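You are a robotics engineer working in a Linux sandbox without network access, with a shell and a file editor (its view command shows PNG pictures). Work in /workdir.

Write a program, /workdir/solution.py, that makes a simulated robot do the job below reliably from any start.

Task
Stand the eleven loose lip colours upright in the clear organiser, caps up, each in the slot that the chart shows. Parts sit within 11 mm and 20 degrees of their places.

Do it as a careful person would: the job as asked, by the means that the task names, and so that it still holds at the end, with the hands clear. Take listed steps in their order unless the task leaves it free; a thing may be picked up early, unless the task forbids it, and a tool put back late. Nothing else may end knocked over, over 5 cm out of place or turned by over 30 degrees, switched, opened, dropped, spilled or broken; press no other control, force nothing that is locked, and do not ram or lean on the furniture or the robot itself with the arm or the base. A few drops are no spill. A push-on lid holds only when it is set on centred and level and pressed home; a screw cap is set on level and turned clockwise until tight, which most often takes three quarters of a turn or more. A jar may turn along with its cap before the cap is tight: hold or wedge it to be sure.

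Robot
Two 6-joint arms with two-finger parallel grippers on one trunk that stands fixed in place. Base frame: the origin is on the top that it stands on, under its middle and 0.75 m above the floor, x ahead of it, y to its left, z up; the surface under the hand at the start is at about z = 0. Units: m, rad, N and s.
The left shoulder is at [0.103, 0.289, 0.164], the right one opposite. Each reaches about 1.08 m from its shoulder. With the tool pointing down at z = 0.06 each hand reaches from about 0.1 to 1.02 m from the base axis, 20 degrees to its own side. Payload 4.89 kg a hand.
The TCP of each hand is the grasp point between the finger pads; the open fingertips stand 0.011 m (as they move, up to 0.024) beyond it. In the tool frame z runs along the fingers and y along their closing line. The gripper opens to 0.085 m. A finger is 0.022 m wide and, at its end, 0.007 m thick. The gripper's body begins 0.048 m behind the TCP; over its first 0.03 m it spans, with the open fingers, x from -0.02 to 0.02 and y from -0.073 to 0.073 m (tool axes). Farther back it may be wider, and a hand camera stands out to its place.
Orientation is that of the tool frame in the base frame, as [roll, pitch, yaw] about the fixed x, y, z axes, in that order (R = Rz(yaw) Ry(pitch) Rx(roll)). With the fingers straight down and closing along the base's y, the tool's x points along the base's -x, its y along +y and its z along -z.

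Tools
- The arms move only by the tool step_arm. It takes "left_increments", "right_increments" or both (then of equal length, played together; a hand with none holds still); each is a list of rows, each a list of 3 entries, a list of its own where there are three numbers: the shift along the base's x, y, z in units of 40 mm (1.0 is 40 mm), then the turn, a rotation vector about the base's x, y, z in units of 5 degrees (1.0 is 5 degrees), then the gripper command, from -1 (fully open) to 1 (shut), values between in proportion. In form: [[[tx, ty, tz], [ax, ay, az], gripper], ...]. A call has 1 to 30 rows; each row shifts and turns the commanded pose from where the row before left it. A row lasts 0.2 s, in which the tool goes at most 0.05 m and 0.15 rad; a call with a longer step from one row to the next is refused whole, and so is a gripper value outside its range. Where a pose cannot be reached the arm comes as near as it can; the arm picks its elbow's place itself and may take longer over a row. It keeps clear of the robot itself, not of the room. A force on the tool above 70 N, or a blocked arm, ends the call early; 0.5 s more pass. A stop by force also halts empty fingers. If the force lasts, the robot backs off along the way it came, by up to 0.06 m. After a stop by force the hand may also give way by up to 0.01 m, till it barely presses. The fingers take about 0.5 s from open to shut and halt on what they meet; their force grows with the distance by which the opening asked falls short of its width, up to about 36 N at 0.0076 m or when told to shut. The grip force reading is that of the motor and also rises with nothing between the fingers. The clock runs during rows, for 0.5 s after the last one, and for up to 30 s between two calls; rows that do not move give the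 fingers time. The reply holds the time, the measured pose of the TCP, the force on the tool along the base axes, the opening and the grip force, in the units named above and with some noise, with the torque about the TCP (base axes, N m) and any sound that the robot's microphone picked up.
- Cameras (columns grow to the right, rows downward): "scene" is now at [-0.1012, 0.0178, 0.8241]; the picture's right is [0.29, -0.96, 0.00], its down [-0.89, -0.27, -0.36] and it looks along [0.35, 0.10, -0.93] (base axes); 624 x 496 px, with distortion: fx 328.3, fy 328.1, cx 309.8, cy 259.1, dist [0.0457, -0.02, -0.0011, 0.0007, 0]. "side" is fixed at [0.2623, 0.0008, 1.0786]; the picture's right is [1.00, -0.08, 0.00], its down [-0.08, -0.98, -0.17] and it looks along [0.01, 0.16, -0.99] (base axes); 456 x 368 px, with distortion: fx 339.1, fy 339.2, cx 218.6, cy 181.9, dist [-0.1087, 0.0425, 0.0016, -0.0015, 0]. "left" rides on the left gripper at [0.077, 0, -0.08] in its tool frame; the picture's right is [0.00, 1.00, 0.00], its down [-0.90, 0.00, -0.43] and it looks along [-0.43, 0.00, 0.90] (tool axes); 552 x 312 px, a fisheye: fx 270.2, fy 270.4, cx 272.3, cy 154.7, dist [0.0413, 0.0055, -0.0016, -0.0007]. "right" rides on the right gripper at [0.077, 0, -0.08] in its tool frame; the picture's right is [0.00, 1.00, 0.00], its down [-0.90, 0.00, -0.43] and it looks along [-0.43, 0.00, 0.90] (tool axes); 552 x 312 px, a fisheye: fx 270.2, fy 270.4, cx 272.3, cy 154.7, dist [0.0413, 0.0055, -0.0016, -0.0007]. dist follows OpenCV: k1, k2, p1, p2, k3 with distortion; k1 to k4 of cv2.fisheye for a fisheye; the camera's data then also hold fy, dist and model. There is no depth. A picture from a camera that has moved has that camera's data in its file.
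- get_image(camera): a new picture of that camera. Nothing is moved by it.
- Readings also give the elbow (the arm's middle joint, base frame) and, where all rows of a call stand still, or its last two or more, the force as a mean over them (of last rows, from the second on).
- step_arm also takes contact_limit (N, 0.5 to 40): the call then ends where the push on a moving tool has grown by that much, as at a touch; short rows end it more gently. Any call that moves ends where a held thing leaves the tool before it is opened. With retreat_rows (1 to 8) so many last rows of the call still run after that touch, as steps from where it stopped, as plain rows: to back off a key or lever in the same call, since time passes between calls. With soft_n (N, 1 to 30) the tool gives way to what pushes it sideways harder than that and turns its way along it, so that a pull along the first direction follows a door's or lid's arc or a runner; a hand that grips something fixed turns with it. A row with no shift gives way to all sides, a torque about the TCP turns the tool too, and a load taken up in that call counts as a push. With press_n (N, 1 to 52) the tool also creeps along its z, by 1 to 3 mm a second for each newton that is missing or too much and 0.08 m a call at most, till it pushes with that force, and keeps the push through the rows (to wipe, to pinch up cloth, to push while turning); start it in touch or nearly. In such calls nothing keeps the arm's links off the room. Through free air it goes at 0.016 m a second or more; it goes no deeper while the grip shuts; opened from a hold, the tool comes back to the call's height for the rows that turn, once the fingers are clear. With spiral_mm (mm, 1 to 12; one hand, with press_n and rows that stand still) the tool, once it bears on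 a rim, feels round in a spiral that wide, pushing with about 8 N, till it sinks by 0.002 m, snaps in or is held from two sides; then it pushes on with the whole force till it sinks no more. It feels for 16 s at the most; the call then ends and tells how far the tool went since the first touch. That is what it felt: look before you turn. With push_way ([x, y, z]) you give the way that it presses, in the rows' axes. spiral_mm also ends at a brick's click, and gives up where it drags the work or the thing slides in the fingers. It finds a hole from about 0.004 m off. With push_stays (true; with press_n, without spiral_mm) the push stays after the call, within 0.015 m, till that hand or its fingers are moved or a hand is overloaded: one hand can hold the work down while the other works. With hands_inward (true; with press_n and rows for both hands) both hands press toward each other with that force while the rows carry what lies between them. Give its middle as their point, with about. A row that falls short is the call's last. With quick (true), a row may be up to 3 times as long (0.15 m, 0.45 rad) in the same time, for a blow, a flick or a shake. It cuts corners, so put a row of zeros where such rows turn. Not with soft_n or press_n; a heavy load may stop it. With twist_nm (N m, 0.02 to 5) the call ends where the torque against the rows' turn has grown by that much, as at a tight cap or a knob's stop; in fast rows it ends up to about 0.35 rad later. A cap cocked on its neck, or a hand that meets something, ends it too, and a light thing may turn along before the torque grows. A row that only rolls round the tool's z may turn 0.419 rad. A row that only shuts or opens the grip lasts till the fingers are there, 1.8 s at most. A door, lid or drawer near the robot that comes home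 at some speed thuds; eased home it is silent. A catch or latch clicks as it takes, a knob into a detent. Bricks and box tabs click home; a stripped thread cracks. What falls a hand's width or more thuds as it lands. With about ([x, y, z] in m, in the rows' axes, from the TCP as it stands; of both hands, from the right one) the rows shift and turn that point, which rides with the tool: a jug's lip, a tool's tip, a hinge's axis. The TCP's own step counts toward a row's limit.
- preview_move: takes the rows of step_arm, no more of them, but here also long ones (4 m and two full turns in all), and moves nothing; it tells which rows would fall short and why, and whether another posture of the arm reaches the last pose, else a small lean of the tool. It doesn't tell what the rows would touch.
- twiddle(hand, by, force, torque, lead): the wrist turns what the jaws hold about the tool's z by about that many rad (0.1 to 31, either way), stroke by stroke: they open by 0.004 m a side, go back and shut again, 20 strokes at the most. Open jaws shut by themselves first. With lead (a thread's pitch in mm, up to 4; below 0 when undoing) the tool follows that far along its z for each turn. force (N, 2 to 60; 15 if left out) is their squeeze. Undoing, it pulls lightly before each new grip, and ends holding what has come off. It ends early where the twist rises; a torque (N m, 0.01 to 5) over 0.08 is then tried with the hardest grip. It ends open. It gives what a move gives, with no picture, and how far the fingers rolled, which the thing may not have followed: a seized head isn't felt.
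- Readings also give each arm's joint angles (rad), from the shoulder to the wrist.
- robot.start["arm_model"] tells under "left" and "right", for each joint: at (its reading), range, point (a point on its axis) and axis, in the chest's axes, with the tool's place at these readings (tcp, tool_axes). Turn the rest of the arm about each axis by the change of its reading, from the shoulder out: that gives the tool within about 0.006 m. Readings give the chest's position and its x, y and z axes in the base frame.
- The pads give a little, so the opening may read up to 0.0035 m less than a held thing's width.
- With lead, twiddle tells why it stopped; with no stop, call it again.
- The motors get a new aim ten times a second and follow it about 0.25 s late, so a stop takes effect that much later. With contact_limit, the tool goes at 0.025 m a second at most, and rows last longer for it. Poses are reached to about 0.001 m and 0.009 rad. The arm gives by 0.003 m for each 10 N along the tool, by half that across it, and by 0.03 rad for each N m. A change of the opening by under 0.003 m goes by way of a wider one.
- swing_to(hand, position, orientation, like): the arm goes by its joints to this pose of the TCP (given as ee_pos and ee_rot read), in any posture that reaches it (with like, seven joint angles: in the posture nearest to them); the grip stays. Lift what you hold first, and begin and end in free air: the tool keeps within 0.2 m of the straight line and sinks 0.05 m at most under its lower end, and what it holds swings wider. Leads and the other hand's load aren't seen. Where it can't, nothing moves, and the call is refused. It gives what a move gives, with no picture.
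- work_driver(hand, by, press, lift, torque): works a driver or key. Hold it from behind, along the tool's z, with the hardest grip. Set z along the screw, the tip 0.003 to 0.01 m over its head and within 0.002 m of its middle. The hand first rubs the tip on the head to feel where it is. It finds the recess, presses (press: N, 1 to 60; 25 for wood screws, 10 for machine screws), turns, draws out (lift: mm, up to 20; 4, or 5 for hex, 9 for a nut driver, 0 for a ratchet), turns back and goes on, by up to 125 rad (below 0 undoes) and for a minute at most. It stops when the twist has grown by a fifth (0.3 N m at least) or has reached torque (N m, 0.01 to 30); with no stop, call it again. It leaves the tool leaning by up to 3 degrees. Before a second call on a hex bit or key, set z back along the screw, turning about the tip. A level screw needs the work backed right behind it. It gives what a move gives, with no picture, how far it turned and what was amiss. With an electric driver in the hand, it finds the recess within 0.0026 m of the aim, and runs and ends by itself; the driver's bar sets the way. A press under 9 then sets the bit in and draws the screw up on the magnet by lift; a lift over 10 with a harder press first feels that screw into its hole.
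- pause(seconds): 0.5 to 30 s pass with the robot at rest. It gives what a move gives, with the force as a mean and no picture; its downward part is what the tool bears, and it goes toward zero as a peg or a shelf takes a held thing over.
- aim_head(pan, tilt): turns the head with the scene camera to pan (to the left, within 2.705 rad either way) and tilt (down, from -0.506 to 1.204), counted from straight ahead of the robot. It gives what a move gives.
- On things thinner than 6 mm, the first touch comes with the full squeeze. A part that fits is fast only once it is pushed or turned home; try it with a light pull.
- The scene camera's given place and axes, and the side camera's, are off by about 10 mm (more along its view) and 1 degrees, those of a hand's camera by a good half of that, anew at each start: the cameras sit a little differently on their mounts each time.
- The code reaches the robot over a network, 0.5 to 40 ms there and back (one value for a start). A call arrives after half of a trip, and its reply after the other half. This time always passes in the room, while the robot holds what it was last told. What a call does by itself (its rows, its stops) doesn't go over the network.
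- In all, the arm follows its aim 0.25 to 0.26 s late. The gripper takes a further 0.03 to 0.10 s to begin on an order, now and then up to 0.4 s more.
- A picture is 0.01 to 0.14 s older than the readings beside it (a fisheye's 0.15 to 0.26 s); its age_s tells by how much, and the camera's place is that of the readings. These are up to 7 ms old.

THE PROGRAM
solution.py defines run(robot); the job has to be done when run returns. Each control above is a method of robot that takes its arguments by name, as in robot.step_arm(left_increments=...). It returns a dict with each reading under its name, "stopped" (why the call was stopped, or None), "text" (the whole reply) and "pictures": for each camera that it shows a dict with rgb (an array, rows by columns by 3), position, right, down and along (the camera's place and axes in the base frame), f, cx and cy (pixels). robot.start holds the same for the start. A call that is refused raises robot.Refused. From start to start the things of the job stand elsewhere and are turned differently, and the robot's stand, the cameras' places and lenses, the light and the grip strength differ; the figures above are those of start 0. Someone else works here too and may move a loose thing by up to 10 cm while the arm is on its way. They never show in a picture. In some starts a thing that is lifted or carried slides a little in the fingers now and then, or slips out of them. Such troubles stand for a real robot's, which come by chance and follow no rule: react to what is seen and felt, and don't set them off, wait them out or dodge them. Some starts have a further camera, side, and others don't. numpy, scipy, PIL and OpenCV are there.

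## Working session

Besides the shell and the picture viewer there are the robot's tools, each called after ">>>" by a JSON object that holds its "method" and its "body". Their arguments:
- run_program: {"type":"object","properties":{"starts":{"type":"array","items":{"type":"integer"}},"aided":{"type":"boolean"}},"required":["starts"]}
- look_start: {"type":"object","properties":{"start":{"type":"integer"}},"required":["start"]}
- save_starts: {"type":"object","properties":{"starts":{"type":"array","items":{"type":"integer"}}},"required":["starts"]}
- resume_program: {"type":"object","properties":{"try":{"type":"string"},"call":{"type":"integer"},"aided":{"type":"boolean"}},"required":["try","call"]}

Start 0 reads:
clock: 0.0
left_ee_pos: [0.522, 0.4307, 0.3632]
left_ee_rot: [-3.141, 0.0, -3.142]
left_contact_force: [0.4, 0.3, -0.1]
left_moment: [0.01, 0.02, -0.05]
left_grip_width: 0.0849
left_finger_force: 0.0
left_joint angles: [-0.318, -0.117, 0.0, 1.637, 1.522, 1.571, -0.318]
left_elbow: [0.0149, 0.3964, 0.5853]
right_ee_pos: [0.5543, -0.0863, 0.2736]
right_ee_rot: [3.14, 0.0, -3.141]
right_contact_force: [0.9, 0.1, 0.2]
right_moment: [0.01, 0.0, -0.04]
right_grip_width: 0.0852
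right_finger_force: 0.1
right_joint angles: [0.367, 0.223, 0.0, 1.508, 1.731, 1.569, 0.367]
right_elbow: [0.1465, -0.3787, 0.5794]
chest position: [-0.0, -0.0001, 0.1639]
chest axes: [[1.0, -0.0002, 0.0], [0.0002, 1.0, 0.0], [0.0, 0.0, 1.0]]
head pan, tilt: [0.293, 1.201]
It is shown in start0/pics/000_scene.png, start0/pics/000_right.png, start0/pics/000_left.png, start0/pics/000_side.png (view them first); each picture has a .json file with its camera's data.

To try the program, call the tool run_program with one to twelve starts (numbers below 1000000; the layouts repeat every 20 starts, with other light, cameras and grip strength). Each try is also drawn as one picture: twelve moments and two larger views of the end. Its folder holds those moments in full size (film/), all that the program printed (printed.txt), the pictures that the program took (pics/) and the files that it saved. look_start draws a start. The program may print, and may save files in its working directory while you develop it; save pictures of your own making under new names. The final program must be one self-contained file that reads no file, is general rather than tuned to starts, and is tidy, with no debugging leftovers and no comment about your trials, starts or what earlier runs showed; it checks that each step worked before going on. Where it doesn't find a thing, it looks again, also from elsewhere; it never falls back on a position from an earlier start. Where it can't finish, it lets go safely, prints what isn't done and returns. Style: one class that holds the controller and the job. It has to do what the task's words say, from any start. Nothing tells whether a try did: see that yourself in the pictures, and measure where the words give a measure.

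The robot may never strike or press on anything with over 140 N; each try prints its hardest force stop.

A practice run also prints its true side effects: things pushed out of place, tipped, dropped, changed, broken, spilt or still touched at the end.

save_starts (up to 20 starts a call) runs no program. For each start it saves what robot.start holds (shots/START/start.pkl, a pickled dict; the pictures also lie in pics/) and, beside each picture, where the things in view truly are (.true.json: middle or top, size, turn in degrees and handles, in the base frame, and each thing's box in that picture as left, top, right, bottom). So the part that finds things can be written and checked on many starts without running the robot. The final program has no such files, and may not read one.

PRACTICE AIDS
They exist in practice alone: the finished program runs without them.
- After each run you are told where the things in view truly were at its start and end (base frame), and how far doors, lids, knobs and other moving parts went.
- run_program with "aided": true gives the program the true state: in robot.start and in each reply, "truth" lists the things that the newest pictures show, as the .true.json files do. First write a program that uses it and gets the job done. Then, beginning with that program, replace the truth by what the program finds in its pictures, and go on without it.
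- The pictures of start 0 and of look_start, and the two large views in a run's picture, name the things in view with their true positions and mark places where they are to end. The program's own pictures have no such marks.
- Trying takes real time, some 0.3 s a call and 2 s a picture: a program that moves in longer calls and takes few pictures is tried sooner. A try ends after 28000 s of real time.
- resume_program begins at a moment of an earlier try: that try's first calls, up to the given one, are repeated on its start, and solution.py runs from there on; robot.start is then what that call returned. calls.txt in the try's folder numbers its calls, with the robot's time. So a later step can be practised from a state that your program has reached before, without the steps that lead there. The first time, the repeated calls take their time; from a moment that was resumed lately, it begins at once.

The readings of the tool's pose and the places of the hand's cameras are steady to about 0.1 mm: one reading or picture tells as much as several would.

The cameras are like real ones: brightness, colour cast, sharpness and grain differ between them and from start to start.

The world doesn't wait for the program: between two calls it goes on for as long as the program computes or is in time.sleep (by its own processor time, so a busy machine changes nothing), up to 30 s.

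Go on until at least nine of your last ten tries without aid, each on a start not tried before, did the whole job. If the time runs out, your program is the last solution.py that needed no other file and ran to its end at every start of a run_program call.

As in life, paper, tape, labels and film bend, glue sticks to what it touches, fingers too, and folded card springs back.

```bash
cd /workdir; ls -laR . | head -60; nproc; free -g; python3 -V; python3 -c "import cv2, scipy, numpy; print(cv2.__version__, scipy.__version__, numpy.__version__)"; for f in start0/pics/*.json; do echo $f; cat $f; echo; done
```

```text
.:
total 16
drwxr-xr-x  4 agent agent 4096 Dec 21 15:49 .
drwxr-xr-x 22 root  root  4096 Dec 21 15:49 ..
drwxr-xr-x  2 agent agent 4096 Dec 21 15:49 pics
drwxr-xr-x  3 agent agent 4096 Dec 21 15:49 start0

./pics:
total 8
drwxr-xr-x 2 agent agent 4096 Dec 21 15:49 .
drwxr-xr-x 4 agent agent 4096 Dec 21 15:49 ..

./start0:
total 12
drwxr-xr-x 3 agent agent 4096 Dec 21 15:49 .
drwxr-xr-x 4 agent agent 4096 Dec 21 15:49 ..
drwxr-xr-x 2 agent agent 4096 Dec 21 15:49 pics

./start0/pics:
total 1120
drwxr-xr-x 2 agent agent   4096 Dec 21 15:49 .
drwxr-xr-x 3 agent agent   4096 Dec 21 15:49 ..
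-rw-r--r-- 1 agent agent    267 Jan  1  1970 000_left.json
-rw-r--r-- 1 agent agent 240024 Jan  1  1970 000_left.png
-rw-r--r-- 1 agent agent    271 Jan  1  1970 000_right.json
-rw-r--r-- 1 agent agent 227053 Jan  1  1970 000_right.png
-rw-r--r-- 1 agent agent    275 Jan  1  1970 000_scene.json
-rw-r--r-- 1 agent agent 411780 Jan  1  1970 000_scene.png
-rw-r--r-- 1 agent agent    275 Jan  1  1970 000_side.json
-rw-r--r-- 1 agent agent 234472 Jan  1  1970 000_side.png
2
               total        used        free      shared  buff/cache   available
Mem:               3           0           3           0           0           3
Swap:              0           0           0
Python 3.13.15
4.12.0 1.16.1 2.3.5
start0/pics/000_left.json
{"position": [0.4455, 0.4309, 0.4436], "right": [0.0012, 1.0, 0.001], "down": [0.9029, -0.0015, 0.43], "along": [0.43, 0.0004, -0.9029], "f": 270.2, "cx": 272.3, "cy": 154.7, "fy": 270.4, "dist": [0.0413, 0.0055, -0.0016, -0.0007], "model": "fisheye", "age_s": 0.225}
start0/pics/000_right.json
{"position": [0.4777, -0.0856, 0.3531], "right": [0.0008, 1.0, 0.0021], "down": [0.903, -0.0017, 0.4296], "along": [0.4296, 0.0015, -0.903], "f": 270.2, "cx": 272.3, "cy": 154.7, "fy": 270.4, "dist": [0.0413, 0.0055, -0.0016, -0.0007], "model": "fisheye", "age_s": 0.169}
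start0/pics/000_scene.json
{"position": [-0.1012, 0.0178, 0.8241], "right": [0.2887, -0.9574, 0.0], "down": [-0.8924, -0.2691, -0.3624], "along": [0.3469, 0.1046, -0.932], "f": 328.3, "cx": 309.8, "cy": 259.1, "fy": 328.1, "dist": [0.0457, -0.02, -0.0011, 0.0007, 0], "model": "radial", "age_s": 0.031}
start0/pics/000_side.json
{"position": [0.2623, 0.0008, 1.0786], "right": [0.9966, -0.0823, 0.0], "down": [-0.0811, -0.983, -0.165], "along": [0.0136, 0.1644, -0.9863], "f": 339.1, "cx": 218.6, "cy": 181.9, "fy": 339.2, "dist": [-0.1087, 0.0425, 0.0016, -0.0015, 0], "model": "radial", "age_s": 0.085}
```

View /workdir/start0/pics/000_scene.png

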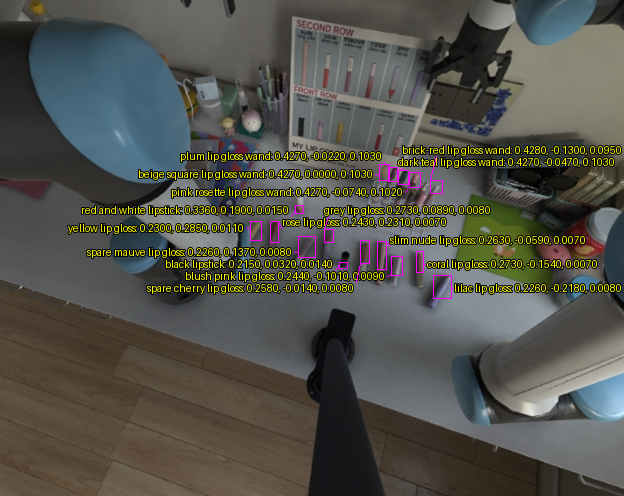

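View /workdir/start0/pics/000_right.png

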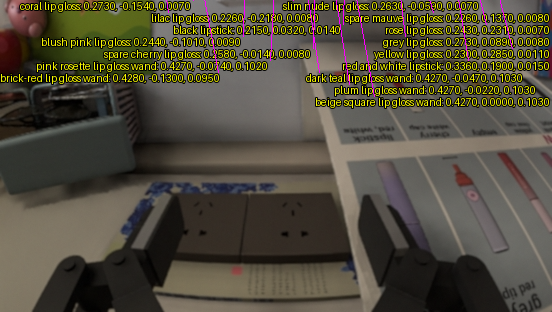

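View /workdir/start0/pics/000_left.png

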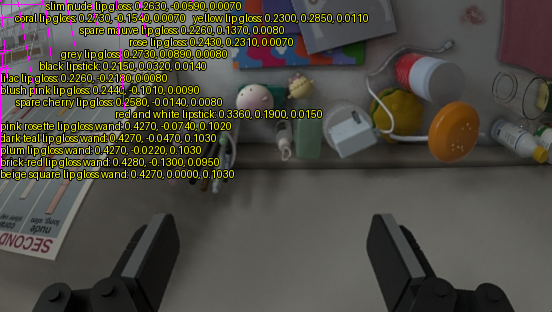

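View /workdir/start0/pics/000_side.png

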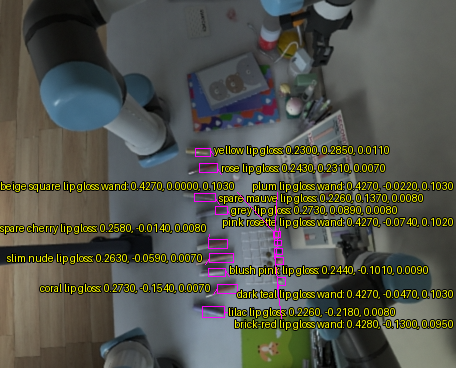

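>>> {"method": "save_starts", "body": {"starts": [0,1,2,3,4,5,6,7,8,9,10,11,12,13,14,15,16,17,18,19]}}

```text
shots/0: start.pkl, pics/000_scene.true.json, pics/000_right.true.json, pics/000_left.true.json, pics/000_side.true.json
shots/1: start.pkl, pics/000_scene.true.json, pics/000_right.true.json, pics/000_left.true.json, pics/000_side.true.json
shots/2: start.pkl, pics/000_scene.true.json, pics/000_right.true.json, pics/000_left.true.json, pics/000_side.true.json
shots/3: start.pkl, pics/000_scene.true.json, pics/000_right.true.json, pics/000_left.true.json, pics/000_side.true.json
shots/4: start.pkl, pics/000_scene.true.json, pics/000_right.true.json, pics/000_left.true.json, pics/000_side.true.json
shots/5: start.pkl, pics/000_scene.true.json, pics/000_right.true.json, pics/000_left.true.json, pics/000_side.true.json
shots/6: start.pkl, pics/000_scene.true.json, pics/000_right.true.json, pics/000_left.true.json, pics/000_side.true.json
shots/7: start.pkl, pics/000_scene.true.json, pics/000_right.true.json, pics/000_left.true.json, pics/000_side.true.json
shots/8: start.pkl, pics/000_scene.true.json, pics/000_right.true.json, pics/000_left.true.json, pics/000_side.true.json
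shots/9: start.pkl, pics/000_scene.true.json, pics/000_right.true.json, pics/000_left.true.json, pics/000_side.true.json
shots/10: start.pkl, pics/000_scene.true.json, pics/000_right.true.json, pics/000_left.true.json, pics/000_side.true.json
shots/11: start.pkl, pics/000_scene.true.json, pics/000_right.true.json, pics/000_left.true.json, pics/000_side.true.json
shots/12: start.pkl, pics/000_scene.true.json, pics/000_right.true.json, pics/000_left.true.json, pics/000_side.true.json
shots/13: start.pkl, pics/000_scene.true.json, pics/000_right.true.json, pics/000_left.true.json, pics/000_side.true.json
shots/14: start.pkl, pics/000_scene.true.json, pics/000_right.true.json, pics/000_left.true.json, pics/000_side.true.json
shots/15: start.pkl, pics/000_scene.true.json, pics/000_right.true.json, pics/000_left.true.json, pics/000_side.true.json
shots/16: start.pkl, pics/000_scene.true.json, pics/000_right.true.json, pics/000_left.true.json, pics/000_side.true.json
shots/17: start.pkl, pics/000_scene.true.json, pics/000_right.true.json, pics/000_left.true.json, pics/000_side.true.json
shots/18: start.pkl, pics/000_scene.true.json, pics/000_right.true.json, pics/000_left.true.json, pics/000_side.true.json
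shots/19: start.pkl, pics/000_scene.true.json, pics/000_right.true.json, pics/000_left.true.json, pics/000_side.true.json
```

```bash
cd /workdir; ls -R shots/0 shots/1; cat shots/0/pics/000_scene.true.json; echo; python3 -c "
import pickle
s=pickle.load(open('shots/0/start.pkl','rb'))
for k,v in s.items():
    if k=='pictures':
        for c,p in v.items():
            print(c,{kk:(vv.shape if hasattr(vv,'shape') and kk=='rgb' else vv) for kk,vv in p.items()})
    else: print(k,':',v)
"
```

```text
shots/0:
pics
start.pkl

shots/0/pics:
000_left.json
000_left.png
000_left.true.json
000_right.json
000_right.png
000_right.true.json
000_scene.json
000_scene.png
000_scene.true.json
000_side.json
000_side.png
000_side.true.json

shots/1:
pics
start.pkl

shots/1/pics:
000_left.json
000_left.png
000_left.true.json
000_right.json
000_right.png
000_right.true.json
000_scene.json
000_scene.png
000_scene.true.json
000_side.json
000_side.png
000_side.true.json
{"time_s": 0.0, "things": [{"name": "slim nude lip gloss", "centre": [0.263, -0.059, 0.007], "size": [0.013, 0.013, 0.084], "yaw": -83.0, "tilt": 90, "foot_top_z": [0.0, 0.013], "box": [377, 241, 386, 269]}, {"name": "coral lip gloss", "centre": [0.273, -0.154, 0.007], "size": [0.014, 0.014, 0.069], "yaw": -78.0, "tilt": 90, "foot_top_z": [0.0, 0.014], "box": [416, 251, 423, 272]}, {"name": "spare mauve lip gloss", "centre": [0.226, 0.137, 0.008], "size": [0.015, 0.015, 0.073], "yaw": -103.0, "tilt": 90, "foot_top_z": [0.0, 0.015], "box": [298, 236, 315, 257]}, {"name": "rose lip gloss", "centre": [0.243, 0.231, 0.007], "size": [0.013, 0.013, 0.07], "yaw": -79.0, "tilt": 90, "foot_top_z": [0.0, 0.013], "box": [270, 221, 278, 242]}, {"name": "grey lip gloss", "centre": [0.273, 0.089, 0.008], "size": [0.017, 0.017, 0.044], "yaw":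 -81.0, "tilt": 90, "foot_top_z": [0.0, 0.017], "box": [324, 229, 333, 242]}, {"name": "lilac lip gloss", "centre": [0.226, -0.218, 0.008], "size": [0.017, 0.017, 0.072], "yaw": -109.0, "tilt": 89, "foot_top_z": [-0.001, 0.018], "box": [433, 275, 451, 298]}, {"name": "black lipstick", "centre": [0.215, 0.032, 0.014], "size": [0.019, 0.019, 0.028], "yaw": 130.0, "tilt": 0, "foot_top_z": [0.0, 0.028], "box": [339, 262, 347, 268]}, {"name": "blush pink lip gloss", "centre": [0.244, -0.101, 0.009], "size": [0.018, 0.018, 0.06], "yaw": -89.0, "tilt": 90, "foot_top_z": [0.0, 0.018], "box": [391, 256, 402, 275]}, {"name": "yellow lip gloss", "centre": [0.23, 0.285, 0.011], "size": [0.022, 0.022, 0.058], "yaw": -98.0, "tilt": 90, "foot_top_z": [0.0, 0.022], "box": [250, 221, 261, 240]}, {"name": "spare cherry lip gloss", "centre": [0.258, -0.014, 0.008], "size": [0.015, 0.015, 0.073], "yaw": -83.0, "tilt": 90, "foot_top_z": [0.0, 0.015], "box": [360, 240, 369, 263]}, {"name": "red and white lipstick", "centre": [0.336, 0.19, 0.015], "size": [0.02, 0.02, 0.03], "yaw": -33.0, "tilt": 0, "foot_top_z": [0.0, 0.03], "box": [295, 205, 303, 213]}, {"name": "pink rosette lip gloss wand", "centre": [0.427, -0.074, 0.102], "size": [0.016, 0.017, 0.09], "yaw": -90.0, "tilt": 0, "foot_top_z": [0.057, 0.147], "box": [409, 172, 420, 187]}, {"name": "dark teal lip gloss wand", "centre": [0.427, -0.047, 0.103], "size": [0.014, 0.014, 0.091], "yaw": -90.0, "tilt": 0, "foot_top_z": [0.057, 0.148], "box": [398, 170, 408, 184]}, {"name": "plum lip gloss wand", "centre": [0.427, -0.022, 0.103], "size": [0.013, 0.013, 0.092], "yaw": -90.0, "tilt": 0, "foot_top_z": [0.057, 0.149], "box": [388, 167, 397, 181]}, {"name": "brick-red lip gloss wand", "centre": [0.428, -0.13, 0.095], "size": [0.017, 0.017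, 0.08], "yaw": -90.0, "tilt": 0, "foot_top_z": [0.055, 0.135], "box": [430, 180, 442, 193]}, {"name": "beige square lip gloss wand", "centre": [0.427, 0.0, 0.103], "size": [0.012, 0.012, 0.093], "yaw": -90.0, "tilt": 0, "foot_top_z": [0.057, 0.149], "box": [379, 164, 389, 180]}]}
stopped : None
text : clock: 0.0
left_ee_pos: [0.522, 0.4307, 0.3632]
left_ee_rot: [-3.141, 0.0, -3.142]
left_contact_force: [0.4, 0.3, -0.1]
left_moment: [0.01, 0.02, -0.05]
left_grip_width: 0.0849
left_finger_force: 0.0
left_joint angles: [-0.318, -0.117, 0.0, 1.637, 1.522, 1.571, -0.318]
left_elbow: [0.0149, 0.3964, 0.5853]
right_ee_pos: [0.5543, -0.0863, 0.2736]
right_ee_rot: [3.14, 0.0, -3.141]
right_contact_force: [0.9, 0.1, 0.2]
right_moment: [0.01, 0.0, -0.04]
right_grip_width: 0.0852
right_finger_force: 0.1
right_joint angles: [0.367, 0.223, 0.0, 1.508, 1.731, 1.569, 0.367]
right_elbow: [0.1465, -0.3787, 0.5794]
chest position: [-0.0, -0.0001, 0.1639]
chest axes: [[1.0, -0.0002, 0.0], [0.0002, 1.0, 0.0], [0.0, 0.0, 1.0]]
head pan, tilt: [0.293, 1.201]
clock : 0.0
left_ee_pos : [0.522, 0.4307, 0.3632]
left_ee_rot : [-3.141, 0.0, -3.142]
left_contact_force : [0.4, 0.3, -0.1]
left_moment : [0.01, 0.02, -0.05]
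left_grip_width : 0.0849
left_finger_force : 0.0
left_joint angles : [-0.318, -0.117, 0.0, 1.637, 1.522, 1.571, -0.318]
left_elbow : [0.0149, 0.3964, 0.5853]
right_ee_pos : [0.5543, -0.0863, 0.2736]
right_ee_rot : [3.14, 0.0, -3.141]
right_contact_force : [0.9, 0.1, 0.2]
right_moment : [0.01, 0.0, -0.04]
right_grip_width : 0.0852
right_finger_force : 0.1
right_joint angles : [0.367, 0.223, 0.0, 1.508, 1.731, 1.569, 0.367]
right_elbow : [0.1465, -0.3787, 0.5794]
chest position : [-0.0, -0.0001, 0.1639]
chest axes : [[1.0, -0.0002, 0.0], [0.0002, 1.0, 0.0], [0.0, 0.0, 1.0]]
head pan, tilt : [0.293, 1.201]
scene {'position': array([-0.1012,  0.0178,  0.8241]), 'right': array([ 0.2887, -0.9574,  0.    ]), 'down': array([-0.8924, -0.2691, -0.3624]), 'along': array([ 0.3469,  0.1046, -0.932 ]), 'f': 328.3, 'cx': 309.8, 'cy': 259.1, 'fy': 328.1, 'dist': array([ 0.0457, -0.02  , -0.0011,  0.0007,  0.    ]), 'model': 'radial', 'age_s': 0.031, 'rgb': (496, 624, 3)}
right {'position': array([ 0.4777, -0.0856,  0.3531]), 'right': array([8.0e-04, 1.0e+00, 2.1e-03]), 'down': array([ 0.903 , -0.0017,  0.4296]), 'along': array([ 0.4296,  0.0015, -0.903 ]), 'f': 270.2, 'cx': 272.3, 'cy': 154.7, 'fy': 270.4, 'dist': array([ 0.0413,  0.0055, -0.0016, -0.0007]), 'model': 'fisheye', 'age_s': 0.169, 'rgb': (312, 552, 3)}
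left {'position': array([0.4455, 0.4309, 0.4436]), 'right': array([0.0012, 1.    , 0.001 ]), 'down': array([ 0.9029, -0.0015,  0.43  ]), 'along': array([ 4.300e-01,  4.000e-04, -9.029e-01]), 'f': 270.2, 'cx': 272.3, 'cy': 154.7, 'fy': 270.4, 'dist': array([ 0.0413,  0.0055, -0.0016, -0.0007]), 'model': 'fisheye', 'age_s': 0.225, 'rgb': (312, 552, 3)}
side {'position': array([2.6230e-01, 8.0000e-04, 1.0786e+00]), 'right': array([ 0.9966, -0.0823,  0.    ]), 'down': array([-0.0811, -0.983 , -0.165 ]), 'along': array([ 0.0136,  0.1644, -0.9863]), 'f': 339.1, 'cx': 218.6, 'cy': 181.9, 'fy': 339.2, 'dist': array([-0.1087,  0.0425,  0.0016, -0.0015,  0.    ]), 'model': 'radial', 'age_s': 0.085, 'rgb': (368, 456, 3)}
arm_model : {'left': {'at': [-0.31765, -0.11606, 0.0, 1.63782, 1.52175, 1.5708, -0.31782], 'range': [[-2.96706, 2.96706], [-1.65806, 1.95477], [0.0, 0.0], [0.03491, 2.86234], [-1.15192, 4.76475], [-2.96706, 2.96706], [-3.05433, 3.05433]], 'point': [[0.06, 0.42, 0.0], [0.1031, 0.2889, 0.0], [0.1031, 0.2889, 0.0], [0.0154, 0.398, 0.4222], [0.3873, 0.5203, 0.4414], [0.427, 0.3996, 0.4414], [0.522, 0.4309, 0.3414]], 'axis': [[0.0, 0.0, -1.0], [-0.3124, 0.9499, 0.0], [0.0, 0.0, 0.0], [-0.3124, 0.9499, 0.0], [0.3124, -0.9499, 0.0], [0.9499, 0.3124, 0.0001], [-0.0001, 0.0001, 1.0]], 'slides': [False, False, False, False, False, False, False], 'tcp': [0.522, 0.4309, 0.1994], 'tool_axes': [[-1.0, 0.0002, -0.0001], [0.0002, 1.0, -0.0001], [0.0001, -0.0001, -1.0]]}, 'right': {'at': [0.36687, 0.22375, 0.0, 1.50779, 1.73172, 1.56975, 0.36687], 'range': [[-2.96706, 2.96706], [-1.65806, 1.95477], [0.0, 0.0], [0.03491, 2.86234], [-1.15192, 4.76475], [-2.96706, 2.96706], [-3.05433, 3.05433]], 'point': [[0.06, -0.42, 0.0], [0.0105, -0.2912, 0.0], [0.0105, -0.2912, 0.0], [0.1455, -0.3796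, 0.4144], [0.5067, -0.2408, 0.3516], [0.4612, -0.1223, 0.3516], [0.5545, -0.0863, 0.2516]], 'axis': [[0.0, 0.0, 1.0], [-0.3587, 0.9335, 0.0], [0.0, 0.0, 0.0], [-0.3587, 0.9335, 0.0], [0.3587, -0.9335, 0.0], [-0.9335, -0.3587, 0.0], [-0.0003, 0.0009, -1.0]], 'slides': [False, False, False, False, False, False, False], 'tcp': [0.5544, -0.0862, 0.1096], 'tool_axes': [[-1.0, 0.0, 0.0003], [0.0, 1.0, 0.0009], [-0.0003, 0.0009, -1.0]]}}
```

```bash
cd /workdir; mkdir -p tmp; cat > up.py <<'E'
import sys,cv2
src,dst=sys.argv[1:3]
im=cv2.imread(src)
if len(sys.argv)>4:
    x0,y0,x1,y1=map(int,sys.argv[4:8]); im=im[y0:y1,x0:x1]
s=float(sys.argv[3])
cv2.imwrite(dst,cv2.resize(im,None,fx=s,fy=s,interpolation=cv2.INTER_CUBIC))
E
python3 up.py shots/0/pics/000_scene.png tmp/a.png 4 200 0 520 330; python3 up.py shots/0/pics/000_side.png tmp/b.png 4 150 100 380 368;  python3 up.py shots/0/pics/000_right.png tmp/c.png 2
```

```text
(no output)
```

View /workdir/tmp/a.png

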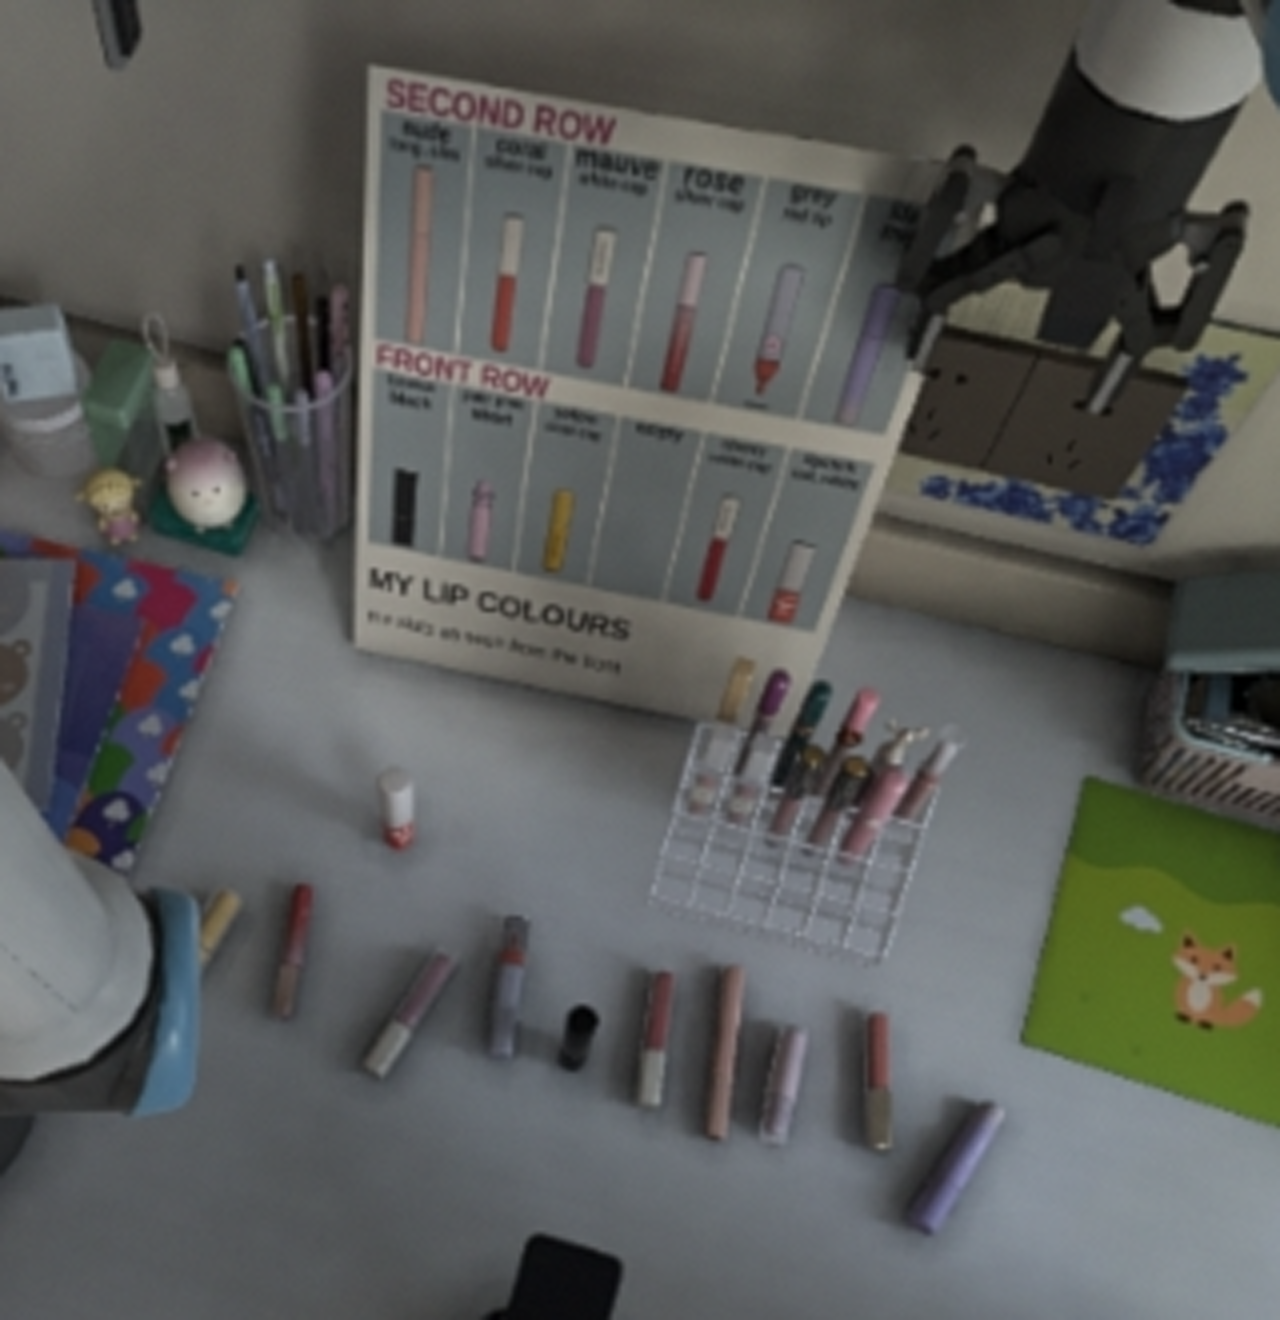

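View /workdir/tmp/b.png

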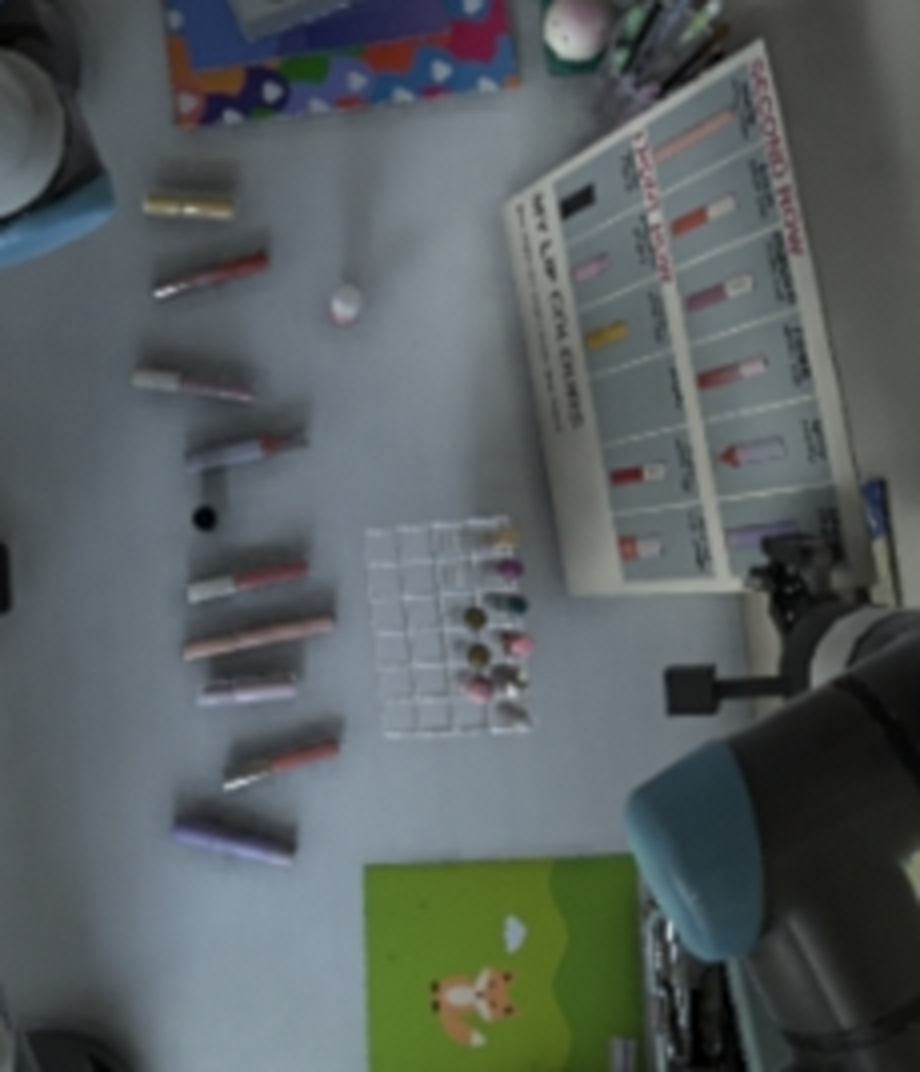

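```bash
cd /workdir; cat > m.py <<'E'
import pickle,cv2,numpy as np,json
ims=[]
for i in range(20):
    s=pickle.load(open(f'shots/{i}/start.pkl','rb'))
    im=s['pictures']['scene']['rgb'][:,:,::-1].copy()
    cv2.putText(im,str(i),(10,480),0,1,(0,255,255),2)
    ims.append(im)
    print(i,list(s['pictures']),im.shape,s['left_ee_pos'],s['right_ee_pos'],s['head pan, tilt'],s['chest position'],s['pictures']['scene']['position'],s['pictures']['scene']['f'],s['pictures']['right']['f'],s['pictures']['right']['rgb'].shape)
for k in range(0,20,6):
    g=ims[k:k+6]
    g=[cv2.resize(x,(624,496)) for x in g]
    while len(g)<6:g.append(np.zeros_like(g[0]))
    cv2.imwrite(f'tmp/m{k//6}.png',np.vstack([np.hstack(g[:3]),np.hstack(g[3:])]))
E
python3 m.py
```

```text
0 ['scene', 'right', 'left', 'side'] (496, 624, 3) [0.522, 0.4307, 0.3632] [0.5543, -0.0863, 0.2736] [0.293, 1.201] [-0.0, -0.0001, 0.1639] [-0.1012  0.0178  0.8241] 328.3 270.2 (312, 552, 3)Traceback (most recent call last):
  File "/workdir/m.py", line 8, in <module>
    print(i,list(s['pictures']),im.shape,s['left_ee_pos'],s['right_ee_pos'],s['head pan, tilt'],s['chest position'],s['pictures']['scene']['position'],s['pictures']['scene']['f'],s['pictures']['right']['f'],s['pictures']['right']['rgb'].shape)
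                                                                            ~^^^^^^^^^^^^^^^^^^
KeyError: 'head pan, tilt'
```

View /workdir/tmp/m0.png

```text
The path /workdir/tmp/m0.png does not exist. Please provide a valid path.
```

View /workdir/tmp/m1.png

```text
The path /workdir/tmp/m1.png does not exist. Please provide a valid path.
```

```bash
cd /workdir; sed -i "s/s\['head pan, tilt'\]/s.get('head pan, tilt')/; s/s\['chest position'\]/s.get('chest position')/" m.py; python3 m.py; python3 -c "
import pickle
s=pickle.load(open('shots/1/start.pkl','rb')); print(s['text'])"
```

```text
0 ['scene', 'right', 'left', 'side'] (496, 624, 3) [0.522, 0.4307, 0.3632] [0.5543, -0.0863, 0.2736] [0.293, 1.201] [-0.0, -0.0001, 0.1639] [-0.1012  0.0178  0.8241] 328.3 270.2 (312, 552, 3)
1 ['scene', 'right', 'left', 'side'] (496, 624, 3) [0.4384, 0.3503, 0.3292] [0.4748, -0.0011, 0.3295] None [0.0001, 0.0001, 0.1639] [0.158  1.0336 0.87  ] 683.7 270.2 (312, 552, 3)
2 ['scene', 'right', 'left', 'side'] (496, 624, 3) [0.4581, 0.3239, 0.3066] [0.5442, -0.1361, 0.3251] None [-0.0, 0.0002, 0.164] [ 0.1434 -0.6258  0.6603] 664.4 270.2 (312, 552, 3)
3 ['scene', 'right', 'left', 'side'] (496, 624, 3) [0.4848, 0.2821, 0.2668] [0.462, -0.1092, 0.2837] None [0.0, -0.0001, 0.1641] [ 0.0459 -0.7035  0.6215] 635.6 270.2 (312, 552, 3)
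4 ['scene', 'right', 'left', 'side'] (496, 624, 3) [0.4934, 0.2669, 0.3509] [0.5268, -0.1924, 0.3398] None [0.0001, -0.0, 0.164] [ 0.2927 -0.6687  0.6788] 643.9 270.2 (312, 552, 3)
5 ['scene', 'right', 'left', 'side'] (496, 624, 3) [0.5745, 0.2933, 0.3265] [0.5318, -0.179, 0.3483] None [0.0001, 0.0, 0.1638] [ 0.3303 -0.9151  1.0367] 683.7 270.2 (312, 552, 3)
6 ['scene', 'right', 'left', 'side'] (496, 624, 3) [0.5396, 0.3923, 0.2661] [0.4678, -0.0797, 0.2587] None [-0.0, -0.0002, 0.164] [0.1022 0.8011 0.6296] 566.7 270.2 (312, 552, 3)
7 ['scene', 'right', 'left', 'side'] (496, 624, 3) [0.5001, 0.3311, 0.3137] [0.5371, -0.1615, 0.3098] None [-0.0001, -0.0001, 0.1639] [ 0.4225 -0.8618  0.9422] 683.7 270.2 (312, 552, 3)
8 ['scene', 'right', 'left', 'side'] (496, 624, 3) [0.588, 0.2479, 0.3284] [0.5089, -0.2364, 0.2695] None [0.0001, -0.0002, 0.1639] [ 0.0576 -0.7821  0.6357] 673.5 270.2 (312, 552, 3)
9 ['scene', 'right', 'left', 'side'] (496, 624, 3) [0.5305, 0.1826, 0.3638] [0.528, -0.1896, 0.2644] None [0.0, -0.0001, 0.164] [ 0.2928 -0.7107  0.7602] 683.7 270.2 (312, 552, 3)
10 ['scene', 'right', 'left', 'side'] (496, 624, 3) [0.5452, 0.3905, 0.3235] [0.5325, -0.1771, 0.287] None [-0.0001, -0.0001, 0.1639] [0.1125 0.7549 0.7273] 551.7 270.2 (312, 552, 3)
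11 ['scene', 'right', 'left', 'side'] (496, 624, 3) [0.5052, 0.5225, 0.2675] [0.4748, -0.0019, 0.2724] None [0.0, 0.0, 0.164] [ 0.0868 -0.6411  0.6351] 683.7 270.2 (312, 552, 3)
12 ['scene', 'right', 'left', 'side'] (496, 624, 3) [0.4643, 0.3148, 0.2977] [0.4636, -0.1025, 0.2964] None [-0.0001, -0.0001, 0.164] [0.0975 0.7281 0.6039] 597.0 270.2 (312, 552, 3)
13 ['scene', 'right', 'left', 'side'] (496, 624, 3) [0.5347, 0.1694, 0.3528] [0.512, -0.2297, 0.2898] None [-0.0, 0.0, 0.1639] [ 0.2296 -0.6812  0.765 ] 629.0 270.2 (312, 552, 3)
14 ['scene', 'right', 'left', 'side'] (496, 624, 3) [0.4464, 0.1616, 0.2837] [0.5021, -0.2502, 0.2935] None [-0.0, -0.0, 0.1639] [0.2397 0.6444 0.6139] 646.2 270.2 (312, 552, 3)
15 ['scene', 'right', 'left', 'side'] (496, 624, 3) [0.4736, 0.3007, 0.2645] [0.5462, -0.1282, 0.3358] None [0.0, 0.0, 0.1639] [0.0398 0.6535 0.6094] 683.7 270.2 (312, 552, 3)
16 ['scene', 'right', 'left', 'side'] (496, 624, 3) [0.4885, 0.2762, 0.3088] [0.542, -0.145, 0.3224] None [0.0, -0.0, 0.1642] [ 0.3344 -0.6109  0.7084] 610.4 270.2 (312, 552, 3)
17 ['scene', 'right', 'left', 'side'] (496, 624, 3) [0.5409, 0.3393, 0.2769] [0.525, -0.1971, 0.2848] None [-0.0, -0.0, 0.164] [-0.0071 -0.6898  0.6129] 604.4 270.2 (312, 552, 3)
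18 ['scene', 'right', 'left', 'side'] (496, 624, 3) [0.4791, 0.2919, 0.2755] [0.5505, -0.1086, 0.3002] None [-0.0, -0.0001, 0.1641] [0.2417 0.1484 0.971 ] 648.4 270.2 (312, 552, 3)
19 ['scene', 'right', 'left', 'side'] (496, 624, 3) [0.5322, 0.1777, 0.3421] [0.4971, -0.2602, 0.3424] None [0.0, 0.0001, 0.1639] [-0.1613  0.2637  0.8215] 535.8 270.2 (312, 552, 3)
clock: 0.0
left_ee_pos: [0.4384, 0.3503, 0.3292]
left_ee_rot: [-3.141, 0.0, -3.141]
left_contact_force: [-0.6, 0.1, -0.2]
left_moment: [-0.01, 0.03, -0.01]
left_grip_width: 0.0853
left_finger_force: 0.2
left_joint angles: [-0.175, -0.314, 0.0, 1.878, 1.562, 1.571, -0.175]
left_elbow: [-0.0697, 0.3908, 0.5701]
right_ee_pos: [0.4748, -0.0011, 0.3295]
right_ee_rot: [3.141, 0.002, -3.142]
right_contact_force: [-0.9, 0.0, -0.2]
right_moment: [0.02, 0.02, -0.04]
right_grip_width: 0.0853
right_finger_force: 0.0
right_joint angles: [0.562, 0.194, 0.0, 1.401, 1.595, 1.571, 0.56]
right_elbow: [0.1284, -0.3717, 0.5845]
chest position: [0.0001, 0.0001, 0.1639]
chest axes: [[1.0, -0.0002, 0.0], [0.0002, 1.0, 0.0], [0.0, 0.0, 1.0]]
```

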